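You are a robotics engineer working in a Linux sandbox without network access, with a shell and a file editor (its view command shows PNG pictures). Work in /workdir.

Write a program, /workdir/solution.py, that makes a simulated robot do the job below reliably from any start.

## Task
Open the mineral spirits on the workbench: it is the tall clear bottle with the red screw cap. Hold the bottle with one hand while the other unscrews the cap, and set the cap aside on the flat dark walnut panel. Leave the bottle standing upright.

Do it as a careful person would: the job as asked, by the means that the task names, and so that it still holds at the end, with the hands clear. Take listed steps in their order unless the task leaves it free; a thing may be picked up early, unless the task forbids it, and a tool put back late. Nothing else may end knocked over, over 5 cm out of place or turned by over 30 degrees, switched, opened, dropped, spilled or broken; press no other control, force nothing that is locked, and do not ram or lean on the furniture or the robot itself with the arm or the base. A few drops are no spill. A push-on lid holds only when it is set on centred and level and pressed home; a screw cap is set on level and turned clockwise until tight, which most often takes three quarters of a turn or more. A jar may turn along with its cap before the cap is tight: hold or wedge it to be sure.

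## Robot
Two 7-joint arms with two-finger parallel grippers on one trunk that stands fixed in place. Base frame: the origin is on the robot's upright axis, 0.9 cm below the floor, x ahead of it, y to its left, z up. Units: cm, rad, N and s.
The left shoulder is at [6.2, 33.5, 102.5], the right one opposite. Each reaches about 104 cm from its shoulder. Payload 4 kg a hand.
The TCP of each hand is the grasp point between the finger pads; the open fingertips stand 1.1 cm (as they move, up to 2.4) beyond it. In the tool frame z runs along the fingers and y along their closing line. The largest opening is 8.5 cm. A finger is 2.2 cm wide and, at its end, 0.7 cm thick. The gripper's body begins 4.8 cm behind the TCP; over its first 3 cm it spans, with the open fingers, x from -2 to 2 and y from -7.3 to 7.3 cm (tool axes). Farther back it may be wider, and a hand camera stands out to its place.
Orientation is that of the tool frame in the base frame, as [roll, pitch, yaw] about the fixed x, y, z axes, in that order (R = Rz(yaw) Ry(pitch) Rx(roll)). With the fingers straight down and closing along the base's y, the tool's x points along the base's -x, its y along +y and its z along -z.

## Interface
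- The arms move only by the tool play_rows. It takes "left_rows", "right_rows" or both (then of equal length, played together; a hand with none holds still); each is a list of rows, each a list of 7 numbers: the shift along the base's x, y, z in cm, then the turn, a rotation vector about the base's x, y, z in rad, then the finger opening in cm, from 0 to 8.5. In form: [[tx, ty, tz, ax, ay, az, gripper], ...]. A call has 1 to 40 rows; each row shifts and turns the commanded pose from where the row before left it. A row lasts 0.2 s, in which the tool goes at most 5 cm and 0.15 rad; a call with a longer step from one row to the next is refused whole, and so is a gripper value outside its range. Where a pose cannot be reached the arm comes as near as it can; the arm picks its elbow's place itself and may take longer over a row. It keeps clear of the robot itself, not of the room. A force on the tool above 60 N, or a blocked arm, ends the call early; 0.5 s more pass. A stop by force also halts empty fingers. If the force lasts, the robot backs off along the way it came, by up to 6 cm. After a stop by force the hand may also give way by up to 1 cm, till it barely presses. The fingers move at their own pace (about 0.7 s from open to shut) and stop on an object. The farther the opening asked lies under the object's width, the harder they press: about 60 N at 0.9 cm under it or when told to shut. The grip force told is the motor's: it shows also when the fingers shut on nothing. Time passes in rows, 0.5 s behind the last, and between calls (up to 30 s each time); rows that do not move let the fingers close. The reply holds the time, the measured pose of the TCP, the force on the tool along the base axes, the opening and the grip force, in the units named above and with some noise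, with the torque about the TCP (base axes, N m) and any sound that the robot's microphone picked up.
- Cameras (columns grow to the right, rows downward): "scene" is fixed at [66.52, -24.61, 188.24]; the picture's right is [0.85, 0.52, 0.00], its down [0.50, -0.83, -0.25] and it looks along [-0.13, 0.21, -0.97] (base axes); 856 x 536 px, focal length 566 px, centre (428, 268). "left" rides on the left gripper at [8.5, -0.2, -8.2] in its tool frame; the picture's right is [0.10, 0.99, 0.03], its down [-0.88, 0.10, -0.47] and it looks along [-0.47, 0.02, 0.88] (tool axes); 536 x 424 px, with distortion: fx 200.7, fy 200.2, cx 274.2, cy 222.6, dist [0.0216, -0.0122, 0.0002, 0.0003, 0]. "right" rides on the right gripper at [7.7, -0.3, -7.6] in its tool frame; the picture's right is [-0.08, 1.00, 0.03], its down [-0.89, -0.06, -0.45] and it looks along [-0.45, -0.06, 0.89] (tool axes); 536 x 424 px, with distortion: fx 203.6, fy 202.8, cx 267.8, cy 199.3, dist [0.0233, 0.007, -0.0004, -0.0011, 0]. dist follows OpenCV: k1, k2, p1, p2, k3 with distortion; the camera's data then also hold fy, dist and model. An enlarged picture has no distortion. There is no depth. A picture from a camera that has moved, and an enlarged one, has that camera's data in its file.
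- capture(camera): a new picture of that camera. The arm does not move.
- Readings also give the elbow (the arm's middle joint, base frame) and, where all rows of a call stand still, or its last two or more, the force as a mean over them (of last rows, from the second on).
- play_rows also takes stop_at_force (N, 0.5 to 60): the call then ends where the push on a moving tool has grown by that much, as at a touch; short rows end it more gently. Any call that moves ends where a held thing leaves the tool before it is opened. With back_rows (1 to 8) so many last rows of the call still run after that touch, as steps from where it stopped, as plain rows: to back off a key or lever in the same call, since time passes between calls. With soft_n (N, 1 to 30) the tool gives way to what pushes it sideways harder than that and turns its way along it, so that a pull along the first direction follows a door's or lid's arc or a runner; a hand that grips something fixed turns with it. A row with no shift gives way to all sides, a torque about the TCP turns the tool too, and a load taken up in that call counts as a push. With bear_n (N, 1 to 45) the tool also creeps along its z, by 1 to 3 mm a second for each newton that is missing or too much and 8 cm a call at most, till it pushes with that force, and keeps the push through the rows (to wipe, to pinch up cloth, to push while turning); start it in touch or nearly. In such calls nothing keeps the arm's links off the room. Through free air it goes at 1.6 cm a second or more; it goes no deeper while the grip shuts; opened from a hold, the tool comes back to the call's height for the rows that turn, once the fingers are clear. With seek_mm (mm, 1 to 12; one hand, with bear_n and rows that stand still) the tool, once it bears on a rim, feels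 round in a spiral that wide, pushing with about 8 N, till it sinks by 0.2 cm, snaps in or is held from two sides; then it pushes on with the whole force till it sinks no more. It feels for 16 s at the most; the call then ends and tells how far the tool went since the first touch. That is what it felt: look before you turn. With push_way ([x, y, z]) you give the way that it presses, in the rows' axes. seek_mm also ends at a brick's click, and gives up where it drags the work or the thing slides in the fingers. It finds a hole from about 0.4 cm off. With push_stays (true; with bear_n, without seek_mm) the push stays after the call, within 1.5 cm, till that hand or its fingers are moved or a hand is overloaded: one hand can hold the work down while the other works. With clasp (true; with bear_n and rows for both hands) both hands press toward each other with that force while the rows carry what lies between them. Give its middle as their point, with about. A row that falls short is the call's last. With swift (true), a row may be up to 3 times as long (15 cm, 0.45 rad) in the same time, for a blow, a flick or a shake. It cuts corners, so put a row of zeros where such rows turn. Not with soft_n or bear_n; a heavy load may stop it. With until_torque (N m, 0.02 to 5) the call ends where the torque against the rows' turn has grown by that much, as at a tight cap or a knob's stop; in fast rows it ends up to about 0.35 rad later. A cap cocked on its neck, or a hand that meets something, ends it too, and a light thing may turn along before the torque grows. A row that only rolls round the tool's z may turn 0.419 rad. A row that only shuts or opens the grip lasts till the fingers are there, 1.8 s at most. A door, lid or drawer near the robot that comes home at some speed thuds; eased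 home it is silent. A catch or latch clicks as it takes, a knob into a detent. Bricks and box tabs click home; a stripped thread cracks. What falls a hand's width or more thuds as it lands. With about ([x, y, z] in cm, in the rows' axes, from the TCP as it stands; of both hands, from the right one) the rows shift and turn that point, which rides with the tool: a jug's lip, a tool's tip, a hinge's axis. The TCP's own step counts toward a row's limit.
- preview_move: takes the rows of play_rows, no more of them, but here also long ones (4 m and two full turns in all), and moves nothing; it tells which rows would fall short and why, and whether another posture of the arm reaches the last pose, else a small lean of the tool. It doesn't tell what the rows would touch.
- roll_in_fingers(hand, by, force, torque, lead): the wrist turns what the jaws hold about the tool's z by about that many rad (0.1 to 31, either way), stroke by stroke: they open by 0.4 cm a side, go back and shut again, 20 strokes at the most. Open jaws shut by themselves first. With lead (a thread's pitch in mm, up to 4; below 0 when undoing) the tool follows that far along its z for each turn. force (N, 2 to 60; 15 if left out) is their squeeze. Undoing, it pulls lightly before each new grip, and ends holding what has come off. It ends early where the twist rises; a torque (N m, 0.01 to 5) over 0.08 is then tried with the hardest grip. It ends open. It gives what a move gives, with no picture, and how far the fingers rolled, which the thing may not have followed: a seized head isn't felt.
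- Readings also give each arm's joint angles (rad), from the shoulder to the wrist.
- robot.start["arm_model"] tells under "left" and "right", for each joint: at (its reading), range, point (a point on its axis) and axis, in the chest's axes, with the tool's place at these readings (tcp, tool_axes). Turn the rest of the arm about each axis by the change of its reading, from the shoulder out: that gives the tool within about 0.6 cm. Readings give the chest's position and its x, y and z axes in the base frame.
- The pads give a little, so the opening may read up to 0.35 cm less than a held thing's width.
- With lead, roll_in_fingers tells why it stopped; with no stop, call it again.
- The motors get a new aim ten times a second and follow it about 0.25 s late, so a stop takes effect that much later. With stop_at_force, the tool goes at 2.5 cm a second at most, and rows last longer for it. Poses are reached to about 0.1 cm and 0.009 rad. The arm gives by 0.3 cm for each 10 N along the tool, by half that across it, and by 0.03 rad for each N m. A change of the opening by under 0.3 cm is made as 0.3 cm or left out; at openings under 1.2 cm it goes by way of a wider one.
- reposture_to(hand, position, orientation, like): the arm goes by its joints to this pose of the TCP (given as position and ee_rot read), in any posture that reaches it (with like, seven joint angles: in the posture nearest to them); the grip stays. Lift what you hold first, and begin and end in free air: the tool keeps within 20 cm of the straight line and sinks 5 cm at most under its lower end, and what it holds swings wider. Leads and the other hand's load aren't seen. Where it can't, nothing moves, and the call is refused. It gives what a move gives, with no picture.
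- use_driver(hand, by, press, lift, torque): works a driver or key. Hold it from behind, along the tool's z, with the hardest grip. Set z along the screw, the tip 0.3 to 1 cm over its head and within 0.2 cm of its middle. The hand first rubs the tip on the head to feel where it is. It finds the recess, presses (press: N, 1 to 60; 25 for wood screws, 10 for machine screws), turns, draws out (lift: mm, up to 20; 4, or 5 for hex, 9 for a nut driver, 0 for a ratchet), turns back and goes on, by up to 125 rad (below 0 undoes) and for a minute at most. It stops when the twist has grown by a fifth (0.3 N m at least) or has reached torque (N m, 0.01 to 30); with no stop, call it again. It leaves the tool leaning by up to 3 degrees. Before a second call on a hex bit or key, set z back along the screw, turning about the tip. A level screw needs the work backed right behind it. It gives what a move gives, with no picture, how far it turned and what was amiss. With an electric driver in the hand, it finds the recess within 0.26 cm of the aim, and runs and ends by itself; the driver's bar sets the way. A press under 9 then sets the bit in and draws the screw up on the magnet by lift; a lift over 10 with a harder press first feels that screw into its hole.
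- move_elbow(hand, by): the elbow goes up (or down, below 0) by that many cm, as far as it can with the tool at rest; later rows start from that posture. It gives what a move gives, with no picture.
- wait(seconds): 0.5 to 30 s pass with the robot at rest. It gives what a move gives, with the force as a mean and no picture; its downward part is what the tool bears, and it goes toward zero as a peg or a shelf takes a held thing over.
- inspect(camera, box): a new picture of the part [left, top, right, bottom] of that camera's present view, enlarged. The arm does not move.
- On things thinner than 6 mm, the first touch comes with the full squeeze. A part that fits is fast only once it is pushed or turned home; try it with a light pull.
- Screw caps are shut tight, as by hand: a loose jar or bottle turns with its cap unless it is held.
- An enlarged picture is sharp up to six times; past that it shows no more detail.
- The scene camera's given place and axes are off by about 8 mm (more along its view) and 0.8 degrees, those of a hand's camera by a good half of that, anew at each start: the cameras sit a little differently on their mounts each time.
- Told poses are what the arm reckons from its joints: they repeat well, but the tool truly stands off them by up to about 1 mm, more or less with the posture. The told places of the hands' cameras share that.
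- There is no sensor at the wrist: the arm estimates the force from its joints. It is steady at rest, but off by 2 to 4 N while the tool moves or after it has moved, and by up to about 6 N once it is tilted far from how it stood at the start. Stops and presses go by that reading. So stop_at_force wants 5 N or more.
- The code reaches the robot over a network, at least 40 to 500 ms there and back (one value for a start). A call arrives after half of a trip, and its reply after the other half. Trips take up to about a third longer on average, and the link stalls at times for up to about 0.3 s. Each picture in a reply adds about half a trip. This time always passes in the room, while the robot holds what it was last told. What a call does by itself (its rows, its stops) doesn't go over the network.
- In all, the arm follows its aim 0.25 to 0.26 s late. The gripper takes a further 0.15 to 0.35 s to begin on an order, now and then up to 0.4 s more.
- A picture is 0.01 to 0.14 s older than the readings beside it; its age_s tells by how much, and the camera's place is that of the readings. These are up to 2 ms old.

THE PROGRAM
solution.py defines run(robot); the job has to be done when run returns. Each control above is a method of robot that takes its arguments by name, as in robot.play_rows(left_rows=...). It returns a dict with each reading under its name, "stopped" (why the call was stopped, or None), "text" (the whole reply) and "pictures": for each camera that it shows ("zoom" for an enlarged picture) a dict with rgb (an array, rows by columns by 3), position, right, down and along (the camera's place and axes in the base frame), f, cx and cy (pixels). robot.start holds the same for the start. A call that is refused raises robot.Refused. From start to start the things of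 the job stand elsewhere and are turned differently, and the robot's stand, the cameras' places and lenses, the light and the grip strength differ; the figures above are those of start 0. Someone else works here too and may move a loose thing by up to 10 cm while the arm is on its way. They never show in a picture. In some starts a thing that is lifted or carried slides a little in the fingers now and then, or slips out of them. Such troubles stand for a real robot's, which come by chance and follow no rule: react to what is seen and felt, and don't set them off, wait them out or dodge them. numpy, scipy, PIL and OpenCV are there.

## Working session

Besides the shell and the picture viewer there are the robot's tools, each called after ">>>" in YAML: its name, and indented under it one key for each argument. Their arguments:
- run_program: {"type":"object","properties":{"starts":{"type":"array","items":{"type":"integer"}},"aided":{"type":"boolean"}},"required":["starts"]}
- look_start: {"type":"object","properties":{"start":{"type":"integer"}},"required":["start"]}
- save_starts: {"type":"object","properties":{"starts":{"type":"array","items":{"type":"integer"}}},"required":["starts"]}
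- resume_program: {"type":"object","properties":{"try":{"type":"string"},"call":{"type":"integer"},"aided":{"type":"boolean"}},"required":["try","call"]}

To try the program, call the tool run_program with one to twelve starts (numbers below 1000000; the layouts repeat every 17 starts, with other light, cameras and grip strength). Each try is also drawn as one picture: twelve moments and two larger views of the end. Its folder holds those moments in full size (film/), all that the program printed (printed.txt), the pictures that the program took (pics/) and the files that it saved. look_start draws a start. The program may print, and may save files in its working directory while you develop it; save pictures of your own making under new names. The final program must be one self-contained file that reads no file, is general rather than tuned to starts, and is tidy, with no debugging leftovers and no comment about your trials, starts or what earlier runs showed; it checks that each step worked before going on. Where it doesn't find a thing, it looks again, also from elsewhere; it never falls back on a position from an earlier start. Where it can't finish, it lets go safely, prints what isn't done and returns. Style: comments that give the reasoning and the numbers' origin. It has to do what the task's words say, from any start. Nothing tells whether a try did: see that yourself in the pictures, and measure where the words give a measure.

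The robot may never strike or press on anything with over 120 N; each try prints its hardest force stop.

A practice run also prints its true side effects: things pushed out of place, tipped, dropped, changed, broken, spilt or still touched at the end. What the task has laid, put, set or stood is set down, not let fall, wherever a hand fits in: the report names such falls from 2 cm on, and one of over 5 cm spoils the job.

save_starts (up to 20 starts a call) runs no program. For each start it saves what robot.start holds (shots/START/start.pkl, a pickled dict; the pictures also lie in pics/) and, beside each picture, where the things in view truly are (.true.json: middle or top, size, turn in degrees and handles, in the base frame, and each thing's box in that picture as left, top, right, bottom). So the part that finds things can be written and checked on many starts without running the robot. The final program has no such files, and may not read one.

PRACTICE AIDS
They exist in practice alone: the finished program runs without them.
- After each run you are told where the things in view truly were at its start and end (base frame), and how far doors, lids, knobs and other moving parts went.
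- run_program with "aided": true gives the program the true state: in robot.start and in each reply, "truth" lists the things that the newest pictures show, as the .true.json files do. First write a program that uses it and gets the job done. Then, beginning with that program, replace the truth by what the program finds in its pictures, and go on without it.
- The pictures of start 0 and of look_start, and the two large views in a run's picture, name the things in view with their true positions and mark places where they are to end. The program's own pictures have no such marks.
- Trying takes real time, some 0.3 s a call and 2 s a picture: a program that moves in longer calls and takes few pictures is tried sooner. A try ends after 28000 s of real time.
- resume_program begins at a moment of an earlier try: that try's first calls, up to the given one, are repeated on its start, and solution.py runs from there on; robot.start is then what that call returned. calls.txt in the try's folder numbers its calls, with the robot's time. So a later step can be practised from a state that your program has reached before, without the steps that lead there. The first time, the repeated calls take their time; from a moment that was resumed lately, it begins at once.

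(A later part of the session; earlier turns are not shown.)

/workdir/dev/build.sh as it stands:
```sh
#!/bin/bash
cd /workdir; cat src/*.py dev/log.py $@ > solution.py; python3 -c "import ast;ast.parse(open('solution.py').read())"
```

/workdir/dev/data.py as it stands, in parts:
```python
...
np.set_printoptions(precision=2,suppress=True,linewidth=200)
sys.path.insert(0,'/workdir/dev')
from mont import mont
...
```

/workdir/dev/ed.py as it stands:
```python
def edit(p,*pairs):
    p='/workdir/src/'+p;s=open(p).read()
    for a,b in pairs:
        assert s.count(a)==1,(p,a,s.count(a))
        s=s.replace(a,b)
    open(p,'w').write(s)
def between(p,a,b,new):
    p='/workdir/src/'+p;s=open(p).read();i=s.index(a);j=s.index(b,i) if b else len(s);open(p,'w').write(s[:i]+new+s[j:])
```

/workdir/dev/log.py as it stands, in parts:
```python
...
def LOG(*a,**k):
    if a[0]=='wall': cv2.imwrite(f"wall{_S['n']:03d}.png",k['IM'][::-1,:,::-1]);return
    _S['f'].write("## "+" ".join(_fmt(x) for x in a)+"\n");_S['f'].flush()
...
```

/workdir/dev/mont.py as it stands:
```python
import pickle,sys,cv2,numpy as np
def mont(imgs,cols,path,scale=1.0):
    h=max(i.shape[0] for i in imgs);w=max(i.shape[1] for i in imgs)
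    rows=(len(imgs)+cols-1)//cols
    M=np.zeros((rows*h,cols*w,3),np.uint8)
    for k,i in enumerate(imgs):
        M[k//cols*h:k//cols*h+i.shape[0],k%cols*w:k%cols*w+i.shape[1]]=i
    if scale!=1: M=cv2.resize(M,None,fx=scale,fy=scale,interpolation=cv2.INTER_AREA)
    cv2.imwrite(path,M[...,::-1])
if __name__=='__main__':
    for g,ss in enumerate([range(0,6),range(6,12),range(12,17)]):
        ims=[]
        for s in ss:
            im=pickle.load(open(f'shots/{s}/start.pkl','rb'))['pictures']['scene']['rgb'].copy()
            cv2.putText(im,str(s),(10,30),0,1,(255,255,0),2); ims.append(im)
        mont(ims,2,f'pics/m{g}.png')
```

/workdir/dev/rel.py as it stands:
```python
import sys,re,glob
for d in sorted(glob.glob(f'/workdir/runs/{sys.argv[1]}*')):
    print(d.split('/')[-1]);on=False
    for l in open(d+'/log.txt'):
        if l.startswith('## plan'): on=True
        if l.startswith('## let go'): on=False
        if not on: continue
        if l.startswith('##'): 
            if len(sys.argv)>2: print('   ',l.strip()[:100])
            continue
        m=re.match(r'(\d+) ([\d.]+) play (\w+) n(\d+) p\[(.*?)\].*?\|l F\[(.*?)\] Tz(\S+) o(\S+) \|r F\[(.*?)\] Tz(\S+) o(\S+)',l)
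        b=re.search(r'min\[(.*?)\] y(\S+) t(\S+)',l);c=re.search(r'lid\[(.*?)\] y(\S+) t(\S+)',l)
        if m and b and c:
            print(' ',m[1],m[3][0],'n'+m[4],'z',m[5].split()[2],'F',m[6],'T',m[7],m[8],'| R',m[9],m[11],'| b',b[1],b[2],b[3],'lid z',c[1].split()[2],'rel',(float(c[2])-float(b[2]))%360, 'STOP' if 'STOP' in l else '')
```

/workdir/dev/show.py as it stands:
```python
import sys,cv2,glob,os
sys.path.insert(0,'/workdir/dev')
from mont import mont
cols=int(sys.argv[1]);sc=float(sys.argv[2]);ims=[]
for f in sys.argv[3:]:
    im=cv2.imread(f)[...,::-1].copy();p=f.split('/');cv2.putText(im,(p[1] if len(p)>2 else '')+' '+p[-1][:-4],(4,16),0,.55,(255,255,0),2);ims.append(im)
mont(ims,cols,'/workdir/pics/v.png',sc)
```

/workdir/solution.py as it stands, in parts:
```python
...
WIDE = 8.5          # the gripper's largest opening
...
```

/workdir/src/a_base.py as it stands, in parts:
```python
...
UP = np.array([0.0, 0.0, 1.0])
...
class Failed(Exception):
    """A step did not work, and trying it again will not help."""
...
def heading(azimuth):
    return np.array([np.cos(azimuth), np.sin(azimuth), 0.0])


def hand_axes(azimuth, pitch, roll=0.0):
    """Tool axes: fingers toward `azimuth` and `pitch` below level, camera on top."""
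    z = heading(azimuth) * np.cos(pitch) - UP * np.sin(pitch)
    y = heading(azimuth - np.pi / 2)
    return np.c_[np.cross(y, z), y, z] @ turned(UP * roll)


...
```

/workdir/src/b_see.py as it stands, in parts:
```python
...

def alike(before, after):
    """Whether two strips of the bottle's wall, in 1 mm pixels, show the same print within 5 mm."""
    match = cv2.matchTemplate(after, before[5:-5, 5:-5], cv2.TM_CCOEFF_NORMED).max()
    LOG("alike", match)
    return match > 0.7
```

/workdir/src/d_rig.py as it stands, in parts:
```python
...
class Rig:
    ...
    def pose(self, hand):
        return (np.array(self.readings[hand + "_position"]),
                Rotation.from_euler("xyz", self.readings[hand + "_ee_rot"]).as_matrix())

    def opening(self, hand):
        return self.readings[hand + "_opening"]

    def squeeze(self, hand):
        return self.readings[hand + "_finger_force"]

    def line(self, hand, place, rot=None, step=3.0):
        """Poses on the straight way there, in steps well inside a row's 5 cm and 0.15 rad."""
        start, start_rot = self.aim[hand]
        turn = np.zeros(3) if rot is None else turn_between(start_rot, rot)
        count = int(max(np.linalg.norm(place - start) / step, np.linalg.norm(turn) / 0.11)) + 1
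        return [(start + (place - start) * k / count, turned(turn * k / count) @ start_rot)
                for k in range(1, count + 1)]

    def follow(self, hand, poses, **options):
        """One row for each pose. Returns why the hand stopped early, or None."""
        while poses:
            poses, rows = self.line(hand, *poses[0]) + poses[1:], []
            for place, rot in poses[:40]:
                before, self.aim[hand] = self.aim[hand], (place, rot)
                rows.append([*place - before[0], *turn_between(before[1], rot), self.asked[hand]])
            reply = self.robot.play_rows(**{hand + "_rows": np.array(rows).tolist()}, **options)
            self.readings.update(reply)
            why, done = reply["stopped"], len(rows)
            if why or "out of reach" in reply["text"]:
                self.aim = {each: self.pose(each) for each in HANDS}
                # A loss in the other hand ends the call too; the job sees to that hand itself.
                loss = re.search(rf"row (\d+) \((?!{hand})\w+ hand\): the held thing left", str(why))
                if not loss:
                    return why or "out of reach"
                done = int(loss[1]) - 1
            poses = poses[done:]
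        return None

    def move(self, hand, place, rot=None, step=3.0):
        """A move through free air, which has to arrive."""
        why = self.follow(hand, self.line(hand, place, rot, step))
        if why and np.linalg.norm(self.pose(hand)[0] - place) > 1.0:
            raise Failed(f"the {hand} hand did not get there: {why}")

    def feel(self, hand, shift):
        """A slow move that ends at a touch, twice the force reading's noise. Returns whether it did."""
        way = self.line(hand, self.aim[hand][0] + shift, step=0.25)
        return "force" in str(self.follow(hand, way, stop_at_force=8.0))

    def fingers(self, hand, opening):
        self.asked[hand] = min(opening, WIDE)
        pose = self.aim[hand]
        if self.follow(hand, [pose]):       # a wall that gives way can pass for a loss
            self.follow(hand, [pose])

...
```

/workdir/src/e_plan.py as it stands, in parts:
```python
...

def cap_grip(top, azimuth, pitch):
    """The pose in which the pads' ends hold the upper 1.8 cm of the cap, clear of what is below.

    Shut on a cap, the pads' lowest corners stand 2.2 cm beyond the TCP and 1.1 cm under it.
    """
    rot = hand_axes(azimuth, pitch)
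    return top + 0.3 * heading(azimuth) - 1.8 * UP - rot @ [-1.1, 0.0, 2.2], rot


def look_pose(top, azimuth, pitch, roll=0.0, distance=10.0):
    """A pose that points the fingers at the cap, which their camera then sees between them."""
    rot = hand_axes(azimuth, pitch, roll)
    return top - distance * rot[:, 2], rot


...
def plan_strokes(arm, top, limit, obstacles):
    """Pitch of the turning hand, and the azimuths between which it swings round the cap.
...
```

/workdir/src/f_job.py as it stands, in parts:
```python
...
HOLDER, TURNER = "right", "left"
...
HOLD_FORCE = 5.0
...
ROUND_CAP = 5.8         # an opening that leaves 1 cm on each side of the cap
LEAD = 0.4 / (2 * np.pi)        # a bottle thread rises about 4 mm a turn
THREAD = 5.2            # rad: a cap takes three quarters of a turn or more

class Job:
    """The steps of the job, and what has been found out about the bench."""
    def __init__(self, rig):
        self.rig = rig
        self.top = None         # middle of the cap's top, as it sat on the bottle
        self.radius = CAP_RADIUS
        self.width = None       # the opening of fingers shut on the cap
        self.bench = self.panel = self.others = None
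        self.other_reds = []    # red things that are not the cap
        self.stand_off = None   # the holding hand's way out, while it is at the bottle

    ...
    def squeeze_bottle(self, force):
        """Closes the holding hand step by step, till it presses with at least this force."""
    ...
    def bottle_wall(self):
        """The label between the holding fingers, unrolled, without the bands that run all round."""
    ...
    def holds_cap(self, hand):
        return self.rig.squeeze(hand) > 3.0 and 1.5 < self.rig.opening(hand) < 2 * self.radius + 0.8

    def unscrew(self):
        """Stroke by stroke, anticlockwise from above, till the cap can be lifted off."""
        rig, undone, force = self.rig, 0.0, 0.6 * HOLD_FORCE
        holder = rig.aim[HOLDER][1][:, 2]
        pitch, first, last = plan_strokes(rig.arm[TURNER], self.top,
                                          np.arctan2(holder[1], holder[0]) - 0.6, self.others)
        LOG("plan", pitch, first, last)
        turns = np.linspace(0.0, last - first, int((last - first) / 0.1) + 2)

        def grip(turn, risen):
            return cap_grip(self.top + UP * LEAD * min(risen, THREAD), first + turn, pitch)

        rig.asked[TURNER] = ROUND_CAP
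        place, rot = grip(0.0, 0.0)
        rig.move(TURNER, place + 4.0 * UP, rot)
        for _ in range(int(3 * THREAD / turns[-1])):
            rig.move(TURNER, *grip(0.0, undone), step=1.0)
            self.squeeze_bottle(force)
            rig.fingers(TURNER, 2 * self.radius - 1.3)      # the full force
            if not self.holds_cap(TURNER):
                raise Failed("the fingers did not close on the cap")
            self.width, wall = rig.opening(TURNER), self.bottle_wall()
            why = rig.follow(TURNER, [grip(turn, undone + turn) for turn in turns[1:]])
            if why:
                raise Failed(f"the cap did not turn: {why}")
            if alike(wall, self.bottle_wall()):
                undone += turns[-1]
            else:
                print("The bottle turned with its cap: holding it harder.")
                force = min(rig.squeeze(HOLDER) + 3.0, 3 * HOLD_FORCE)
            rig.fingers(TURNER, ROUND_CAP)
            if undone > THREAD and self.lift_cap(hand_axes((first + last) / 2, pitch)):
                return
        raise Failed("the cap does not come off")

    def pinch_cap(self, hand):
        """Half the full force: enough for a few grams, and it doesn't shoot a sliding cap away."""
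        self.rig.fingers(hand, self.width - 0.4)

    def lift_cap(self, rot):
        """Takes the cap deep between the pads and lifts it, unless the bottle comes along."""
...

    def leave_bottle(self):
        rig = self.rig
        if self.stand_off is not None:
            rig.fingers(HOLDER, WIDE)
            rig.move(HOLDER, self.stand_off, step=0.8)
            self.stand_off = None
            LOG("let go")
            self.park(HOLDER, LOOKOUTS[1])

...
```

```bash
cd /workdir && mkdir -p old/src_v2 && cp src/*.py old/src_v2/ && cat > /tmp/e1.py <<'EOF'
import sys;sys.path.insert(0,'/workdir/dev')
from ed import *
between('e_plan.py','def cap_grip','def look_pose','''def cap_grip(top, azimuth, pitch):
    """The pose in which the pads' middles hold the upper 1.8 cm of the cap, clear of what is below.

    Shut on a cap, the pads' lowest corners stand 2.2 cm beyond the TCP and 1.1 cm under it.
    """
    rot = hand_axes(azimuth, pitch)
    return top - 0.4 * heading(azimuth) - (1.8 + rot[2] @ [-1.1, 0.0, 2.2]) * UP, rot


''')
edit('d_rig.py',('''            if why or "out of reach" in reply["text"]:
''','''            if "bear_n" in options:
                LOG("bear", reply["text"][:400].replace("\\n", " / "))
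                self.aim[hand] = self.pose(hand)
            if why or "out of reach" in reply["text"]:
'''))
between('f_job.py','    def unscrew','    def leave_bottle','''    def unscrew(self):
        """Stroke by stroke, anticlockwise from above, till the cap follows a light pull."""
        rig, undone, force = self.rig, 0.0, 0.6 * HOLD_FORCE
        holder = rig.aim[HOLDER][1][:, 2]
        pitch, first, last = plan_strokes(rig.arm[TURNER], self.top,
                                          np.arctan2(holder[1], holder[0]) - 0.6, self.others)
        LOG("plan", pitch, first, last)
        azimuths = np.linspace(first, last, int((last - first) / 0.1) + 2)
        rig.asked[TURNER] = ROUND_CAP
        rig.move(TURNER, *cap_grip(self.top + 4.0 * UP, first, pitch))
        for _ in range(int(3 * THREAD / (last - first))):
            top = self.top + LEAD * min(undone, THREAD) * UP
            stroke = [cap_grip(top, azimuth, pitch) for azimuth in azimuths]
            rig.move(TURNER, *stroke[0], step=1.0)
            LOG("miss", rig.pose(TURNER)[0] - stroke[0][0])
            self.squeeze_bottle(force)
            self.pinch_cap(TURNER)
            if not self.holds_cap(TURNER):
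                raise Failed("the fingers did not close on the cap")
            wall = self.bottle_wall()
            why = rig.follow(TURNER, stroke[1:] + stroke[-1:] * 5, bear_n=PULL, push_way=UP.tolist())
            risen = rig.pose(TURNER)[0][2] - stroke[-1][0][2]
            LOG("risen", why, rig.pose(TURNER)[0] - stroke[-1][0])
            if not alike(wall, self.bottle_wall()):
                print("The bottle went along with its cap: holding it harder.")
                force = min(rig.squeeze(HOLDER) + 3.0, 3 * HOLD_FORCE)
                rig.move(TURNER, *stroke[-1], step=0.3)
            elif risen > 0.8:
                rig.follow(TURNER, rig.line(TURNER, *cap_grip(top + 4.0 * UP, last, pitch), step=0.5))
                return
            else:
                undone += last - first
            rig.fingers(TURNER, ROUND_CAP)
            rig.aim[TURNER] = rig.pose(TURNER)
        raise Failed("the cap does not come off")

    def pinch_cap(self, hand):
        """The full force for the tight cap; then half of it, which doesn't shoot a sliding one away."""
        self.rig.fingers(hand, self.width - 0.4 if self.width else 2 * self.radius - 1.3)
        self.width = self.width or self.rig.opening(hand)

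''')
edit('f_job.py',('THREAD = 5.2 ','PULL = 6.0\nTHREAD = 5.2 '))
EOF
python3 /tmp/e1.py && dev/build.sh
```

```text
(no output)
```

>>> run_program:
  starts: [113,111]
  aided: true

```text
start 113: the program ran to its end; ended at 156 s after 85 calls; force stops 0; side effects: white spirit was pushed out of place; picture: runs/036_start113/film.png
truly, at the start (base frame, cm): mineral spirits middle [96.0, -1.4, 102.0], turned 144.0 degrees; walnut back panel middle [75.4, -5.4, 90.5], turned 8.0 degrees; vice screw bar middle [54.4, 27.4, 94.2], turned to -0.0 degrees (shut 0.0, open 200.0); vice jaw middle [62.0, 27.5, 96.7], slid to -0.0 (shut 0.0, open 8.2)
truly, at the end (base frame, cm): mineral spirits middle [85.2, -3.8, 102.1], turned 144.0 degrees; walnut back panel middle [75.4, -5.4, 90.5], turned 8.0 degrees; vice jaw middle [62.0, 27.5, 96.7], slid to -0.0 (shut 0.0, open 8.2); vice screw bar middle [54.4, 27.4, 94.2], turned to -0.0 degrees (shut 0.0, open 200.0); lid middle [81.1, -5.4, 113.1], turned -84.0 degrees
truly, parts that move: vice screw bar turns from 0 (shut) to 200 (open) degrees: -0 at the start, -0 to -0 on the way, -0 at the end; vice jaw slides from 0 (shut) to 82 (open) mm: -0 at the start, -0 to -0 on the way, -0 at the end; water spray bottle trigger turns from 0 (shut) to 20 (open) degrees: -0 at the start, -0 to -0 on the way, -0 at the end; left workbench drawer slides from 0 (shut) to 395 (open) mm: 0 at the start, 0 to 0 on the way, 0 at the end
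Stopped, as the cap is not in sight on the bench. Not done: set the cap on the panel

start 111: the program ran to its end; ended at 182 s after 98 calls; force stops 0; side effects: none; picture: runs/036_start111/film.png
truly, at the start (base frame, cm): mineral spirits middle [64.1, 6.0, 92.8], turned -62.0 degrees; walnut back panel middle [71.3, -17.9, 82.4], turned 79.0 degrees; lid middle [64.1, 6.0, 103.4], turned -8.0 degrees; vice screw bar middle [55.6, 21.7, 85.9], turned to 0.0 degrees (shut 0.0, open 200.0)
truly, at the end (base frame, cm): mineral spirits middle [64.0, 4.8, 92.8], turned -42.0 degrees; walnut back panel middle [71.3, -17.9, 82.4], turned 79.0 degrees
truly, parts that move: vice screw bar turns from 0 (shut) to 200 (open) degrees: 0 at the start, 0 to 0 on the way, 0 at the end; vice jaw slides from 0 (shut) to 74 (open) mm: 0 at the start, 0 to 0 on the way, 0 at the end; water spray bottle trigger turns from 0 (shut) to 20 (open) degrees: -0 at the start, -0 to -0 on the way, -0 at the end; left workbench drawer slides from 0 (shut) to 357 (open) mm: 0 at the start, 0 to 0 on the way, 0 at the end
The bottle went along with its cap: holding it harder.
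The bottle went along with its cap: holding it harder.
The bottle went along with its cap: holding it harder.
Stopped, as the fingers did not close on the cap. Not done: unscrew the cap, let go of the bottle, set the cap on the panel
```

```bash
cd /workdir && sed -i 's/l.strip()\[:100\]/l.strip()[:int(sys.argv[2])]/' dev/rel.py && python3 dev/rel.py 036_start113 420| head -30; python3 dev/rel.py 036_start111 80 | grep -v bear | head -40
```

```text
036_start113
    ## plan 0.25 -0.71 -0.01
  43 l n5 z 118.68 F 6 -1 0 T -0.52 5.85/0 | R 2 3 -1 6.98/9 | b 96.0 -1.4 102.0 144 0 lid z 113.7 rel 69.0 
  44 l n5 z 114.61 F 6 1 1 T -0.68 5.85/0 | R 3 4 0 6.98/8 | b 96.0 -1.4 102.0 144 0 lid z 113.7 rel 69.0 
    ## miss [0.16 0.04 -0.05]
  45 l n1 z 114.63 F 6 1 1 T -0.66 3.47/81 | R 4 4 0 6.98/8 | b 96.0 -1.3 102.0 144 0 lid z 113.7 rel 71.0 
  47 l n13 z 114.72 F 3 -3 -5 T 0.36 3.47/81 | R 3 2 2 6.98/9 | b 96.1 -1.4 102.0 145 0 lid z 113.8 rel 110.0 
    ## bear clock: 82.1 / left_position: [95.85, -1.32, 114.72] / left_ee_rot: [3.126, -1.311, 0.002] / left_ft_force: [3.0, -2.8, -5.0] / left_mean force: [3.32, -2.79, -4.73] / left_torque: [-0.45, -0.2, 0.36] / left_opening: 3.47 / left_finger_force: 80.6 / left_joint angles: [0.695, 1.157, 1.002, 0.466, -0.267, 0.49, -0.648] / left_elbow: [36.32, 8.79, 118.91] / right_position: [96.1, -1.36, 99.86] / right_ee_rot: [-
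    ## risen None [0.22 -0.08 0.06]
    ## alike 1.00
  49 l n1 z 114.79 F 4 -3 0 T 0.36 5.85/0 | R 1 3 -1 6.98/9 | b 96.0 -1.3 102.0 145 0 lid z 113.8 rel 110.0 
  50 l n7 z 115.83 F 6 0 1 T -0.63 5.85/0 | R 0 2 -1 6.98/9 | b 96.0 -1.3 102.0 145 0 lid z 113.8 rel 110.0 
    ## miss [-0.20 -0.02 1.13]
  51 l n1 z 115.83 F 7 1 1 T -0.62 3.51/30 | R 0 2 0 6.98/9 | b 96.0 -1.4 102.0 145 0 lid z 113.8 rel 110.0 
  53 l n13 z 115.91 F 4 -3 -6 T 0.33 3.51/30 | R 3 3 2 6.98/8 | b 96.1 -1.3 102.0 145 0 lid z 113.8 rel 150.0 
    ## bear clock: 91.8 / left_position: [95.59, -1.31, 115.91] / left_ee_rot: [3.129, -1.32, -0.005] / left_ft_force: [3.5, -2.7, -5.8] / left_mean force: [3.64, -2.58, -5.07] / left_torque: [-0.45, 0.15, 0.33] / left_opening: 3.51 / left_finger_force: 29.5 / left_joint angles: [0.689, 1.129, 0.923, 0.475, -0.159, 0.482, -0.677] / left_elbow: [35.99, 9.3, 119.99] / right_position: [96.1, -1.33, 99.85] / right_ee_rot: [-
    ## risen None [-0.04 -0.07 1.21]
    ## alike 0.99
  55 l n6 z 115.98 F 4 -1 -4 T 0.24 3.51/29 | R 2 4 0 6.98/8 | b 96.3 -1.4 102.0 145 2 lid z 113.9 rel 150.0 STOP
  56 r n1 z 99.86 F 4 -1 -2 T 0.25 3.51/30 | R 1 2 -1 8.50/0 | b 96.3 -1.4 102.0 145 2 lid z 113.9 rel 150.0 
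  57 r n17 z 99.75 F 4 -1 0 T 0.26 3.51/29 | R 3 3 0 8.50/0 | b 96.3 -1.4 102.0 145 2 lid z 113.9 rel 150.0 
036_start111
    ## plan 0.60 -0.88 0.02
  47 l n5 z 108.63 F -1 0 -1 T -0.05 5.84/0 | R 2 1 2 6.34/6 | b 64.4 6.1 92.8 -63 0 lid z 103.4 rel 54.0 
  48 l n5 z 104.64 F 0 -1 1 T 0.07 5.84/0 | R 3 1 2 6.34/6 | b 64.4 6.1 92.8 -63 0 lid z 103.4 rel 54.0 
    ## miss [0.11 -0.05 -0.13]
  49 l n1 z 104.66 F 0 -2 2 T 0.07 3.17/95 | R 4 1 2 6.34/6 | b 64.4 6.2 92.8 -63 0 lid z 103.4 rel 55.0 
  51 l n15 z 104.82 F 1 2 -6 T 0.14 3.17/95 | R 3 -2 3 6.34/6 | b 64.4 6.0 92.8 -63 0 lid z 103.5 rel 107.0 
    ## risen None [0.12 -0.09 0.05]
    ## alike 0.97
  53 l n1 z 104.85 F 3 0 1 T -0.04 5.81/0 | R 2 1 3 6.34/6 | b 64.3 6.2 92.8 -63 0 lid z 103.5 rel 107.0 
  54 l n9 z 104.99 F 0 0 0 T -0.05 5.81/0 | R 2 1 2 6.34/6 | b 64.4 6.1 92.8 -63 0 lid z 103.5 rel 107.0 
    ## miss [-0.12 -0.03 0.16]
  55 l n1 z 105.00 F 0 0 0 T -0.08 3.17/25 | R 2 0 2 6.34/6 | b 64.4 6.1 92.8 -63 0 lid z 103.5 rel 107.0 
  57 l n15 z 105.48 F -2 1 -4 T 0.13 3.17/25 | R 3 1 2 6.34/7 | b 64.3 6.0 93.1 -63 0 lid z 103.9 rel 158.0 
    ## risen None [-0.09 -0.02 0.65]
    ## alike 0.92
  59 l n1 z 105.55 F -1 0 2 T 0.17 5.87/0 | R 2 1 -4 6.34/5 | b 64.3 6.0 93.0 -63 0 lid z 103.7 rel 158.0 
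  60 l n9 z 104.96 F -1 1 0 T 0.03 5.87/0 | R 2 1 -4 6.34/6 | b 64.3 6.0 93.0 -63 0 lid z 103.8 rel 158.0 
    ## miss [0.01 0.03 0.07]
  61 l n1 z 104.98 F -1 0 1 T -0.01 3.17/28 | R 3 2 -4 6.34/6 | b 64.3 6.0 93.0 -63 1 lid z 103.7 rel 162.0 
  63 l n15 z 105.25 F -2 2 -6 T 0.30 3.17/27 | R 4 0 1 6.34/6 | b 64.3 6.0 93.1 -63 1 lid z 103.9 rel 214.0 
    ## risen None [0.01 0.08 0.36]
    ## alike 0.97
  65 l n1 z 105.33 F 1 0 0 T 0.16 5.84/0 | R 3 1 -4 6.34/5 | b 64.3 6.0 93.0 -63 1 lid z 103.8 rel 214.0 
  66 l n9 z 105.04 F 0 -2 3 T 0.12 5.84/0 | R 3 1 -3 6.34/5 | b 64.3 6.0 93.0 -63 1 lid z 103.8 rel 214.0 
    ## miss [-0.05 -0.12 0.10]
  67 l n1 z 105.08 F 0 -2 3 T 0.14 3.17/27 | R 3 2 -4 6.34/6 | b 64.3 6.0 93.0 -63 1 lid z 103.8 rel 216.0 
  69 l n15 z 105.07 F 2 -1 -1 T 0.11 3.37/40 | R 4 2 1 6.34/6 | b 63.9 3.8 93.1 -50 9 lid z 103.7 rel 236.0 STOP
  70 l n8 z 105.88 F -1 -7 -7 T 0.17 3.17/28 | R 3 8 3 6.27/2 | b 64.0 5.1 93.4 -46 2 lid z 104.2 rel 250.0 
    ## risen None [-0.10 -0.67 0.94]
    ## alike 0.21
  72 l n4 z 105.43 F 0 -10 0 T 0.22 3.17/28 | R 4 9 -3 6.27/4 | b 63.9 5.3 93.0 -46 4 lid z 103.8 rel 250.0 
  73 l n1 z 105.35 F 1 -1 3 T 0.09 5.84/0 | R 2 1 -3 6.27/3 | b 64.3 4.6 93.0 -47 7 lid z 103.7 rel 227.0 
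  74 l n9 z 104.99 F 1 -1 1 T -0.04 5.84/0 | R 3 1 -4 6.27/3 | b 64.3 4.6 93.0 -47 7 lid z 103.8 rel 227.0 
    ## miss [-0.04 0.05 0.05]
  75 r n1 z 92.01 F 1 -1 1 T -0.04 5.84/0 | R 3 1 1 6.07/9 | b 64.3 4.6 93.0 -47 7 lid z 103.8 rel 227.0 
  77 l n1 z 104.90 F 1 -1 1 T -0.08 3.37/41 | R 3 0 1 6.07/9 | b 64.3 4.6 93.0 -47 7 lid z 103.8 rel 226.0 
  79 l n15 z 109.68 F -1 0 0 T 0.13 3.40/44 | R 3 0 -5 6.11/10 | b 63.9 4.0 93.1 -49 5 lid z 108.2 rel 283.0 
    ## risen None [-0.05 0.00 4.74]
    ## alike 0.12
```

```bash
cd /workdir && cat > dev/ends.py <<'EOF'
import sys,re,glob,os
for d in sorted(glob.glob(f'/workdir/runs/*')):
    if not os.path.exists(d+'/log.txt') or d.split('/')[-1][:3]<sys.argv[1]: continue
    prev=None;out=[]
    for l in open(d+'/log.txt'):
        b=re.search(r'min\[(.*?)\] y(\S+) t(\S+)',l);c=re.search(r'lid\[(.*?)\] y(\S+) t(\S+)',l)
        if b and c:
            cur=((float(c[2])-float(b[2]))%360,float(b[2]),float(c[1].split()[2]),l.split()[0])
            if prev and 225<prev[0]<312 and abs(cur[2]-prev[2])<1 and (cur[0]-prev[0]+cur[1]-prev[1])%360>15 and (cur[0]-prev[0]+cur[1]-prev[1])%360<100:
                out.append(f"#{cur[3]} {prev[0]:.0f}>{cur[0]:.0f} b{(cur[1]-prev[1]+180)%360-180:.0f}")
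            prev=cur
    if out: print(d.split('/')[-1],'; '.join(out))
EOF
python3 dev/ends.py 000; ls runs/036_start111
```

```text
018_start0 #54 240>291 b0; #58 292>345 b-1
018_start1 #57 258>309 b0
018_start2 #57 245>296 b0; #61 298>353 b0
019_start105 #60 232>278 b0; #64 278>324 b0
019_start106 #62 258>309 b0
019_start107 #52 228>280 b0; #56 282>334 b0
019_start108 #55 256>307 b0; #59 308>359 b0
019_start109 #60 250>302 b-1
019_start110 #56 276>328 b0
019_start112 #59 249>301 b0; #63 301>351 b1
019_start113 #50 226>276 b1; #54 277>328 b0
019_start114 #58 261>313 b0
019_start118 #56 276>327 b0
031_start1 #65 256>308 b0
031_start105 #67 258>309 b0
031_start106 #66 258>310 b0
031_start114 #66 260>312 b0
031_start117 #64 257>309 b0
031_start118 #63 271>323 b0
033_start105 #77 257>308 b0
033_start109 #71 240>291 b0; #77 291>343 b0
033_start111 #73 270>321 b0
033_start112 #75 249>299 b1; #81 298>349 b0
033_start113 #71 253>299 b0; #77 299>301 b40; #87 227>276 b-1; #93 276>324 b-1
033_start118 #73 271>322 b1
033_start2 #69 229>281 b0; #75 285>336 b0
034_start113 #2 301>301 b31; #5 258>305 b-1; #7 260>307 b-1; #9 261>307 b-1; #11 262>307 b0; #13 262>299 b6
036_start111 #70 236>250 b4
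calls.txt
film
film.png
log.txt
pics
printed.txt
solution.py
wall050.png
wall052.png
wall056.png
wall058.png
wall062.png
wall064.png
wall068.png
wall071.png
wall078.png
wall080.png
wall085.png
wall087.png
```

```bash
cd /workdir && cat > dev/p_rel.py <<'EOF'

def _unscrew(self):
    rig, undone = self.rig, 0.0
    holder = rig.aim[HOLDER][1][:, 2]
    pitch, first, last = plan_strokes(rig.arm[TURNER], self.top, np.arctan2(holder[1], holder[0]) - 0.6, self.others)
    azimuths = np.linspace(first, last, 10)
    rig.asked[TURNER] = ROUND_CAP
    rig.move(TURNER, *cap_grip(self.top + 4.0 * UP, first, pitch))
    def T():
        t={x['name']:x for x in rig.readings['truth']};return t['mineral spirits'],t['lid']
    def st(tag):
        b,l=T();s=f"{tag} u{np.degrees(undone):.0f} rel{(l['yaw']-b['yaw'])%360:.0f} dz{l['centre'][2]-b['centre'][2]:.1f} b{b['centre']} {b['yaw']} t{b['tilt']} Fz{rig.readings['left_ft_force'][2]:.0f}"
        LOG(s);return s,l['centre'][2]-b['centre'][2]
    self.bottle_wall();s0,d0=st('start');print(s0)
    for k in range(9):
        rig.move(TURNER, *cap_grip(self.top + LEAD * undone * UP, first, pitch), step=1.0)
        self.squeeze_bottle(3);self.pinch_cap(TURNER)
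        for j in (3,6,9):
            undone+=azimuths[3]-azimuths[0]
            g=cap_grip(self.top + LEAD * undone * UP, azimuths[j], pitch)
            rig.move(TURNER,*g);s,_=st('turned')
            if undone>2.2:
                rig.move(TURNER,g[0]+.7*UP,step=.3);_,d=st('lifted')
                if d-d0>.65:
                    print('FREE',s);rig.move(TURNER,g[0]+4*UP);raise SystemExit
                rig.move(TURNER,g[0],step=.3)
        rig.fingers(TURNER, ROUND_CAP)
    raise SystemExit
Job.unscrew=_unscrew
_run2=run
def run(robot):
    try:_run2(robot)
    except SystemExit: pass
EOF
dev/build.sh dev/p_rel.py; grep -h "^69 \|^70 " runs/036_start111/log.txt | sed 's/.*STOP//' | cut -c1-200; python3 dev/show.py 6 3 runs/036_start111/wall0{62,64,68,71,78,80}.png
```

```text
 stopped in row 9 (right hand): the held thing left the tool; the commanded pose is now the measured one
70 115.8 play left n8 p[64.07 5.54 105.88] q[1.5 0.8 1.4 1.8 -1.0 0.4 0.2] |l F[-1 -7 -7] Tz0.17 o3.17/28 |r F[3 8 3] Tz0.31 o6.27/2 min[64.0 5.1 93.4] y-46 t2 lid[64.3 5.4 104.2] y-156 t2
```

>>> run_program:
  starts: [111,113,109,112]
  aided: true

```text
start 111: the program ran to its end; ended at 130 s after 85 calls; force stops 0; side effects: white spirit is still touched; white spirit/cap is still touched; picture: runs/037_start111/film.png
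truly, at the start (base frame, cm): mineral spirits middle [64.1, 6.0, 92.8], turned -62.0 degrees; walnut back panel middle [71.3, -17.9, 82.4], turned 79.0 degrees; lid middle [64.1, 6.0, 103.4], turned -8.0 degrees; vice screw bar middle [55.6, 21.7, 85.9], turned to 0.0 degrees (shut 0.0, open 200.0)
truly, at the end (base frame, cm): mineral spirits middle [64.2, 6.0, 92.8], turned -62.0 degrees; walnut back panel middle [71.3, -17.9, 82.4], turned 79.0 degrees; lid middle [64.2, 6.1, 107.6], turned -144.0 degrees; vice jaw middle [62.5, 20.9, 88.1], slid to 0.0 (shut 0.0, open 7.4); vice screw bar middle [55.6, 21.7, 85.9], turned to 0.0 degrees (shut 0.0, open 200.0); brush cup middle [81.9, 18.4, 86.3], turned -31.0 degrees; left workbench drawer middle [76.4, -7.7, 70.3], slid to 0.0 (shut 0.0, open 35.7); water spray bottle trigger middle [97.1, 17.8, 98.3], turned to -0.0 degrees (shut 0.0, open 20.0); water spray bottle middle [98.4, 15.2, 92.0], turned -63.0 degrees; dowel tin middle [93.2, -13.3, 83.8], turned -46.0 degrees; glue bottle middle [103.6, -1.8, 90.0], turned -146.0 degrees; dowel pin middle [90.3, -23.3, 82.0], turned 16.0 degrees
truly, parts that move: vice screw bar turns from 0 (shut) to 200 (open) degrees: 0 at the start, 0 to 0 on the way, 0 at the end; vice jaw slides from 0 (shut) to 74 (open) mm: 0 at the start, 0 to 0 on the way, 0 at the end; water spray bottle trigger turns from 0 (shut) to 20 (open) degrees: -0 at the start, -0 to -0 on the way, -0 at the end; left workbench drawer slides from 0 (shut) to 357 (open) mm: 0 at the start, 0 to 0 on the way, 0 at the end
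start u0 rel54 dz10.6 b[64.2, 6.0, 92.8] -62.0 t0 Fz1
FREE turned u223 rel278 dz10.9 b[64.2, 6.1, 92.8] -62.0 t0 Fz4

start 113: the program ran to its end; ended at 152 s after 91 calls; force stops 0; side effects: white spirit is still touched; white spirit/cap is still touched; picture: runs/037_start113/film.png
truly, at the start (base frame, cm): mineral spirits middle [96.0, -1.4, 102.0], turned 144.0 degrees; walnut back panel middle [75.4, -5.4, 90.5], turned 8.0 degrees; vice screw bar middle [54.4, 27.4, 94.2], turned to -0.0 degrees (shut 0.0, open 200.0); vice jaw middle [62.0, 27.5, 96.7], slid to -0.0 (shut 0.0, open 8.2)
truly, at the end (base frame, cm): mineral spirits middle [96.0, -1.4, 102.0], turned 145.0 degrees; walnut back panel middle [75.4, -5.4, 90.5], turned 8.0 degrees; lid middle [96.0, -1.4, 117.9], turned 71.0 degrees; dowel tin middle [102.5, -9.0, 91.9], turned -1.0 degrees; glue bottle middle [102.5, 14.8, 98.0], turned -113.0 degrees; dowel pin middle [96.2, -16.9, 90.0], turned 82.0 degrees; adjustable wrench middle [116.8, -4.9, 90.2], turned -35.0 degrees; dowel pin middle [100.4, -24.4, 90.0], turned 87.0 degrees; stubby screwdriver middle [116.6, -16.0, 122.6], turned 89.0 degrees; dowel pin middle [101.9, -29.1, 90.0], turned 71.0 degrees; water spray bottle middle [106.6, 29.7, 101.0], turned -38.0 degrees; large combination wrench middle [122.0, -21.5, 121.6], turned 92.0 degrees; dowel pin middle [96.5, -32.8, 90.0], turned 90.0 degrees; water spray bottle trigger middle [104.1, 31.7, 108.0], turned to -0.0 degrees (shut 0.0, open 20.0); brush cup middle [86.9, 34.9, 94.3], turned 34.0 degrees; paint brush middle [118.1, -36.1, 90.3], turned 77.0 degrees
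truly, parts that move: vice screw bar turns from 0 (shut) to 200 (open) degrees: -0 at the start, -0 to -0 on the way, -0 at the end; vice jaw slides from 0 (shut) to 82 (open) mm: -0 at the start, -0 to -0 on the way, -0 at the end; water spray bottle trigger turns from 0 (shut) to 20 (open) degrees: -0 at the start, -0 to -0 on the way, -0 at the end
start u0 rel69 dz11.7 b[96.0, -1.4, 102.0] 144.0 t0 Fz0
FREE turned u214 rel286 dz12.0 b[96.0, -1.4, 102.0] 145.0 t0 Fz1

start 109: the program ran to its end; ended at 136 s after 86 calls; force stops 0; side effects: white spirit is still touched; white spirit/cap is still touched; picture: runs/037_start109/film.png
truly, at the start (base frame, cm): mineral spirits middle [88.6, 0.0, 97.4], turned -5.0 degrees; walnut back panel middle [77.2, -30.5, 86.6], turned 34.0 degrees; vice screw bar middle [57.0, 23.7, 90.1], turned to -0.0 degrees (shut 0.0, open 200.0); vice jaw middle [64.3, 23.5, 92.4], slid to -0.0 (shut 0.0, open 7.7)
truly, at the end (base frame, cm): mineral spirits middle [88.8, 0.0, 97.4], turned -5.0 degrees; walnut back panel middle [77.2, -30.5, 86.6], turned 34.0 degrees; lid middle [88.9, 0.1, 112.5], turned -91.0 degrees; glue bottle middle [105.1, -0.3, 94.1], turned -61.0 degrees; water spray bottle middle [101.4, 13.7, 96.5], turned -114.0 degrees; water spray bottle trigger middle [102.6, 16.4, 103.0], turned to -0.0 degrees (shut 0.0, open 20.0); dowel tin middle [107.5, -16.7, 88.1], turned -33.0 degrees; brush cup middle [85.6, 25.5, 90.2], turned -40.0 degrees; dowel pin middle [101.5, -22.2, 86.1], turned 86.0 degrees; dowel pin middle [96.1, -25.0, 86.1], turned 71.0 degrees; adjustable wrench middle [115.5, 2.0, 86.1], turned -81.0 degrees; dowel pin middle [94.5, -31.7, 86.1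], turned 145.0 degrees; vice jaw middle [64.3, 23.5, 92.4], slid to -0.0 (shut 0.0, open 7.7); stubby screwdriver middle [115.2, -22.3, 116.9], turned -134.0 degrees; dowel pin middle [97.9, -35.7, 86.1], turned 126.0 degrees; vice screw bar middle [57.0, 23.7, 90.1], turned to -0.0 degrees (shut 0.0, open 200.0)
truly, parts that move: vice screw bar turns from 0 (shut) to 200 (open) degrees: -0 at the start, -0 to -0 on the way, -0 at the end; vice jaw slides from 0 (shut) to 77 (open) mm: -0 at the start, -0 to -0 on the way, -0 at the end; water spray bottle trigger turns from 0 (shut) to 20 (open) degrees: -0 at the start, -0 to -0 on the way, -0 at the end
start u0 rel35 dz11.0 b[88.8, -0.1, 97.4] -6.0 t0 Fz0
FREE turned u241 rel274 dz11.3 b[88.8, 0.0, 97.4] -5.0 t0 Fz0

start 112: the program ran to its end; ended at 139 s after 90 calls; force stops 0; side effects: white spirit is still touched; white spirit/cap is still touched; picture: runs/037_start112/film.png
truly, at the start (base frame, cm): mineral spirits middle [84.3, 10.6, 93.3], turned -170.0 degrees; walnut back panel middle [71.8, -19.2, 82.8], turned 17.0 degrees; vice screw bar middle [51.1, 27.9, 86.2], turned to 0.0 degrees (shut 0.0, open 200.0); vice jaw middle [58.0, 28.6, 88.5], slid to 0.0 (shut 0.0, open 7.5)
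truly, at the end (base frame, cm): mineral spirits middle [84.1, 10.8, 93.3], turned -161.0 degrees; walnut back panel middle [71.8, -19.2, 82.8], turned 17.0 degrees; lid middle [84.2, 10.9, 108.3], turned 120.0 degrees; brush cup middle [85.5, 26.4, 86.7], turned -7.0 degrees; glue bottle middle [102.8, 6.4, 89.9], turned -68.0 degrees; dowel tin middle [98.5, -2.2, 84.1], turned 22.0 degrees; water spray bottle middle [107.5, 20.6, 92.4], turned -68.0 degrees; water spray bottle trigger middle [106.5, 23.3, 98.8], turned to -0.0 degrees (shut 0.0, open 20.0); dowel pin middle [92.8, -13.1, 82.4], turned 145.0 degrees; dowel pin middle [101.6, -11.5, 82.4], turned 87.0 degrees; vice jaw middle [58.0, 28.6, 88.5], slid to 0.0 (shut 0.0, open 7.5); dowel pin middle [99.0, -20.6, 82.4], turned 122.0 degrees; vice screw bar middle [51.1, 27.9, 86.2], turned to 0.0 degrees (shut 0.0, open 200.0); stubby screwdriver middle [113.6, -13.2, 112.3], turned -109.0 degrees; adjustable wrench middle [113.4, 38.6, 82.3], turned -91.0 degrees; dowel pin middle [97.5, -27.2, 82.4], turned 123.0 degrees
truly, parts that move: vice screw bar turns from 0 (shut) to 200 (open) degrees: 0 at the start, 0 to 0 on the way, 0 at the end; vice jaw slides from 0 (shut) to 75 (open) mm: 0 at the start, 0 to 0 on the way, 0 at the end; water spray bottle trigger turns from 0 (shut) to 20 (open) degrees: -0 at the start, -0 to -0 on the way, -0 at the end
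start u0 rel46 dz10.7 b[84.1, 10.8, 93.3] -169.0 t0 Fz-0
FREE turned u241 rel282 dz11.1 b[84.2, 10.8, 93.3] -162.0 t0 Fz-2
```

```bash
cd /workdir && for s in 111 113 109 112; do echo $s; grep -h "## turned\|## lifted\|STOP" runs/037_start$s/log.txt | tail -9 | cut -c1-100; done; python3 dev/rel.py 037_start112 | head -16
```

```text
111
## lifted u155 rel209 dz10.8 b[64.2, 6.1, 93.0] -62.0 t0 Fz-9
## turned u172 rel227 dz10.8 b[64.2, 6.0, 92.8] -62.0 t0 Fz0
## lifted u172 rel227 dz10.8 b[64.2, 6.0, 93.1] -62.0 t0 Fz-10
## turned u189 rel245 dz10.8 b[64.2, 6.0, 92.8] -63.0 t0 Fz1
## lifted u189 rel244 dz10.9 b[64.2, 6.0, 93.1] -62.0 t0 Fz-9
## turned u206 rel262 dz10.9 b[64.2, 6.0, 92.8] -63.0 t0 Fz3
## lifted u206 rel262 dz10.8 b[64.2, 6.0, 93.1] -63.0 t0 Fz-7
## turned u223 rel278 dz10.9 b[64.2, 6.1, 92.8] -62.0 t0 Fz4
## lifted u223 rel278 dz11.5 b[64.2, 6.0, 92.8] -62.0 t0 Fz0
113
## lifted u160 rel232 dz11.9 b[96.1, -1.4, 102.0] 145.0 t0 Fz-4
## turned u174 rel246 dz12.0 b[96.1, -1.3, 102.0] 145.0 t0 Fz2
## lifted u174 rel246 dz12.0 b[96.1, -1.3, 102.0] 145.0 t0 Fz-5
## turned u187 rel259 dz12.0 b[96.0, -1.4, 102.0] 145.0 t0 Fz2
## lifted u187 rel260 dz12.0 b[96.1, -1.4, 102.0] 145.0 t0 Fz-5
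## turned u201 rel273 dz12.0 b[96.0, -1.4, 102.0] 145.0 t0 Fz4
## lifted u201 rel273 dz12.3 b[96.0, -1.3, 102.0] 145.0 t0 Fz0
## turned u214 rel286 dz12.0 b[96.0, -1.4, 102.0] 145.0 t0 Fz1
## lifted u214 rel286 dz12.7 b[96.0, -1.4, 102.0] 145.0 t0 Fz1
109
## lifted u172 rel206 dz11.2 b[88.9, 0.0, 97.6] -6.0 t0 Fz-9
## turned u189 rel223 dz11.2 b[88.8, 0.0, 97.4] -6.0 t0 Fz-3
## lifted u189 rel223 dz11.2 b[88.9, 0.0, 97.6] -6.0 t0 Fz-8
## turned u206 rel241 dz11.2 b[88.9, 0.0, 97.4] -6.0 t0 Fz-3
## lifted u206 rel241 dz11.2 b[88.9, 0.0, 97.5] -6.0 t0 Fz-7
## turned u223 rel257 dz11.2 b[88.8, 0.0, 97.4] -5.0 t0 Fz1
## lifted u223 rel257 dz11.2 b[88.9, 0.0, 97.6] -5.0 t0 Fz-7
## turned u241 rel274 dz11.3 b[88.8, 0.0, 97.4] -5.0 t0 Fz0
## lifted u241 rel274 dz11.9 b[88.8, 0.0, 97.4] -5.0 t0 Fz-1
112
## lifted u172 rel217 dz10.9 b[84.2, 10.8, 93.4] -166.0 t0 Fz-8
## turned u189 rel234 dz10.9 b[84.2, 10.8, 93.3] -166.0 t0 Fz-2
## lifted u189 rel234 dz10.9 b[84.2, 10.8, 93.5] -166.0 t0 Fz-9
## turned u206 rel251 dz10.9 b[84.1, 10.8, 93.3] -165.0 t0 Fz-3
## lifted u206 rel251 dz11.0 b[84.2, 10.8, 93.5] -165.0 t0 Fz-10
## turned u223 rel268 dz10.9 b[84.1, 10.8, 93.3] -165.0 t0 Fz1
## lifted u223 rel268 dz11.0 b[84.2, 10.8, 93.5] -165.0 t0 Fz-9
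## turned u241 rel282 dz11.1 b[84.2, 10.8, 93.3] -162.0 t0 Fz-2
## lifted u241 rel281 dz11.7 b[84.1, 10.8, 93.3] -161.0 t0 Fz0
037_start112
```

```bash
cd /workdir && cp old/src_v2/d_rig.py src/ && cat > /tmp/e1.py <<'EOF'
import sys;sys.path.insert(0,'/workdir/dev')
from ed import *
between('b_see.py','def alike',None,'''def alike(before, after, play):
    """Whether two strips of the bottle's wall, in 1 mm pixels, show the same print within `play` mm."""
    match = cv2.matchTemplate(after, before[play:-play, play:-play], cv2.TM_CCOEFF_NORMED).max()
    LOG("alike", match)
    return match > 0.7
''')
between('f_job.py','    def unscrew','    def leave_bottle','''    def pinch_cap(self, hand):
        """Half the full force: enough once the cap is loose, and it doesn't shoot a sliding one away."""
        self.rig.fingers(hand, self.width - 0.4)

    def lift_cap(self):
        """Lifts the cap off the neck. Where the bottle comes along, puts both back and returns False."""
        rig = self.rig
        seat, wall = rig.aim[TURNER][0], self.bottle_wall()
        if not rig.feel(TURNER, 4.0 * UP) and alike(wall, self.bottle_wall(), 12):
            return True
        LOG("not off", rig.aim[TURNER][0] - seat)
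        rig.move(TURNER, seat, step=0.25)
        return False

    def unscrew(self):
        """Stroke by stroke, anticlockwise from above, till the cap can be lifted off."""
        rig, undone, force = self.rig, 0.0, 0.6 * HOLD_FORCE
        holder = rig.aim[HOLDER][1][:, 2]
        pitch, first, last = plan_strokes(rig.arm[TURNER], self.top,
                                          np.arctan2(holder[1], holder[0]) - 0.6, self.others)
        LOG("plan", pitch, first, last)
        # A stroke goes in parts of 0.3 rad at most, so that a bottle that turns along is soon seen.
        pauses, part = np.linspace(first, last, int((last - first) / 0.31) + 2, retstep=True)
        rig.asked[TURNER] = ROUND_CAP
        rig.move(TURNER, *cap_grip(self.top + 4.0 * UP, first, pitch))
        for _ in range(int(4 * THREAD / (last - first))):
            rig.move(TURNER, *cap_grip(self.top, first, pitch), step=1.0)
            LOG("miss", rig.pose(TURNER)[0] - rig.aim[TURNER][0])
            self.squeeze_bottle(force)
            if undone < 1.0:
                rig.fingers(TURNER, 2 * self.radius - 1.3)      # the full force, while it may be tight
                self.width = min(self.width, rig.opening(TURNER))
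            else:
                self.pinch_cap(TURNER)
            if not self.holds_cap(TURNER):
                raise Failed("the fingers did not close on the cap")
            wall = self.bottle_wall()
            for azimuth in pauses[1:]:
                rig.move(TURNER, *cap_grip(self.top + EASE * UP, azimuth, pitch))
                stayed = alike(wall, self.bottle_wall(), 5)
                if stayed:
                    undone += part
                    self.top = self.top + (undone < THREAD) * LEAD * part * UP
                # Late on, it is rather a freed cap that takes the bottle along, by catching on its neck.
                if undone > (THREAD if stayed else THREAD / 2) and self.lift_cap():
                    return
                if not stayed:
                    print("The bottle turned with its cap: holding it harder.")
                    force = min(rig.squeeze(HOLDER) + 3.0, 3 * HOLD_FORCE)
                    break
            rig.fingers(TURNER, ROUND_CAP)
        raise Failed("the cap does not come off")

''')
edit('f_job.py',('PULL = 6.0\nTHREAD = 5.2            # rad: a cap takes three quarters of a turn or more',
 'THREAD = 5.0            # rad: the three quarters of a turn that a cap takes, and a little for slip\nEASE = 0.2              # the turning hand aims this much high, twice its error, so as not to bear down'),
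 ('self.width = None       #','self.width = WIDE       #'))
EOF
python3 /tmp/e1.py && dev/build.sh && cat > dev/p_catch.py <<'EOF'

THREAD=14.0
_alike=alike
EOF
sed -i 's/THREAD \/ 2) and self.lift_cap/THREAD \/ 2) and self.lift_cap/' src/f_job.py; dev/build.sh dev/p_catch.py; sed -i 's/(undone < THREAD) \* LEAD/(undone < 5) * LEAD/; s/else THREAD \/ 2/else 2.5/' solution.py
```

```text
(no output)
```

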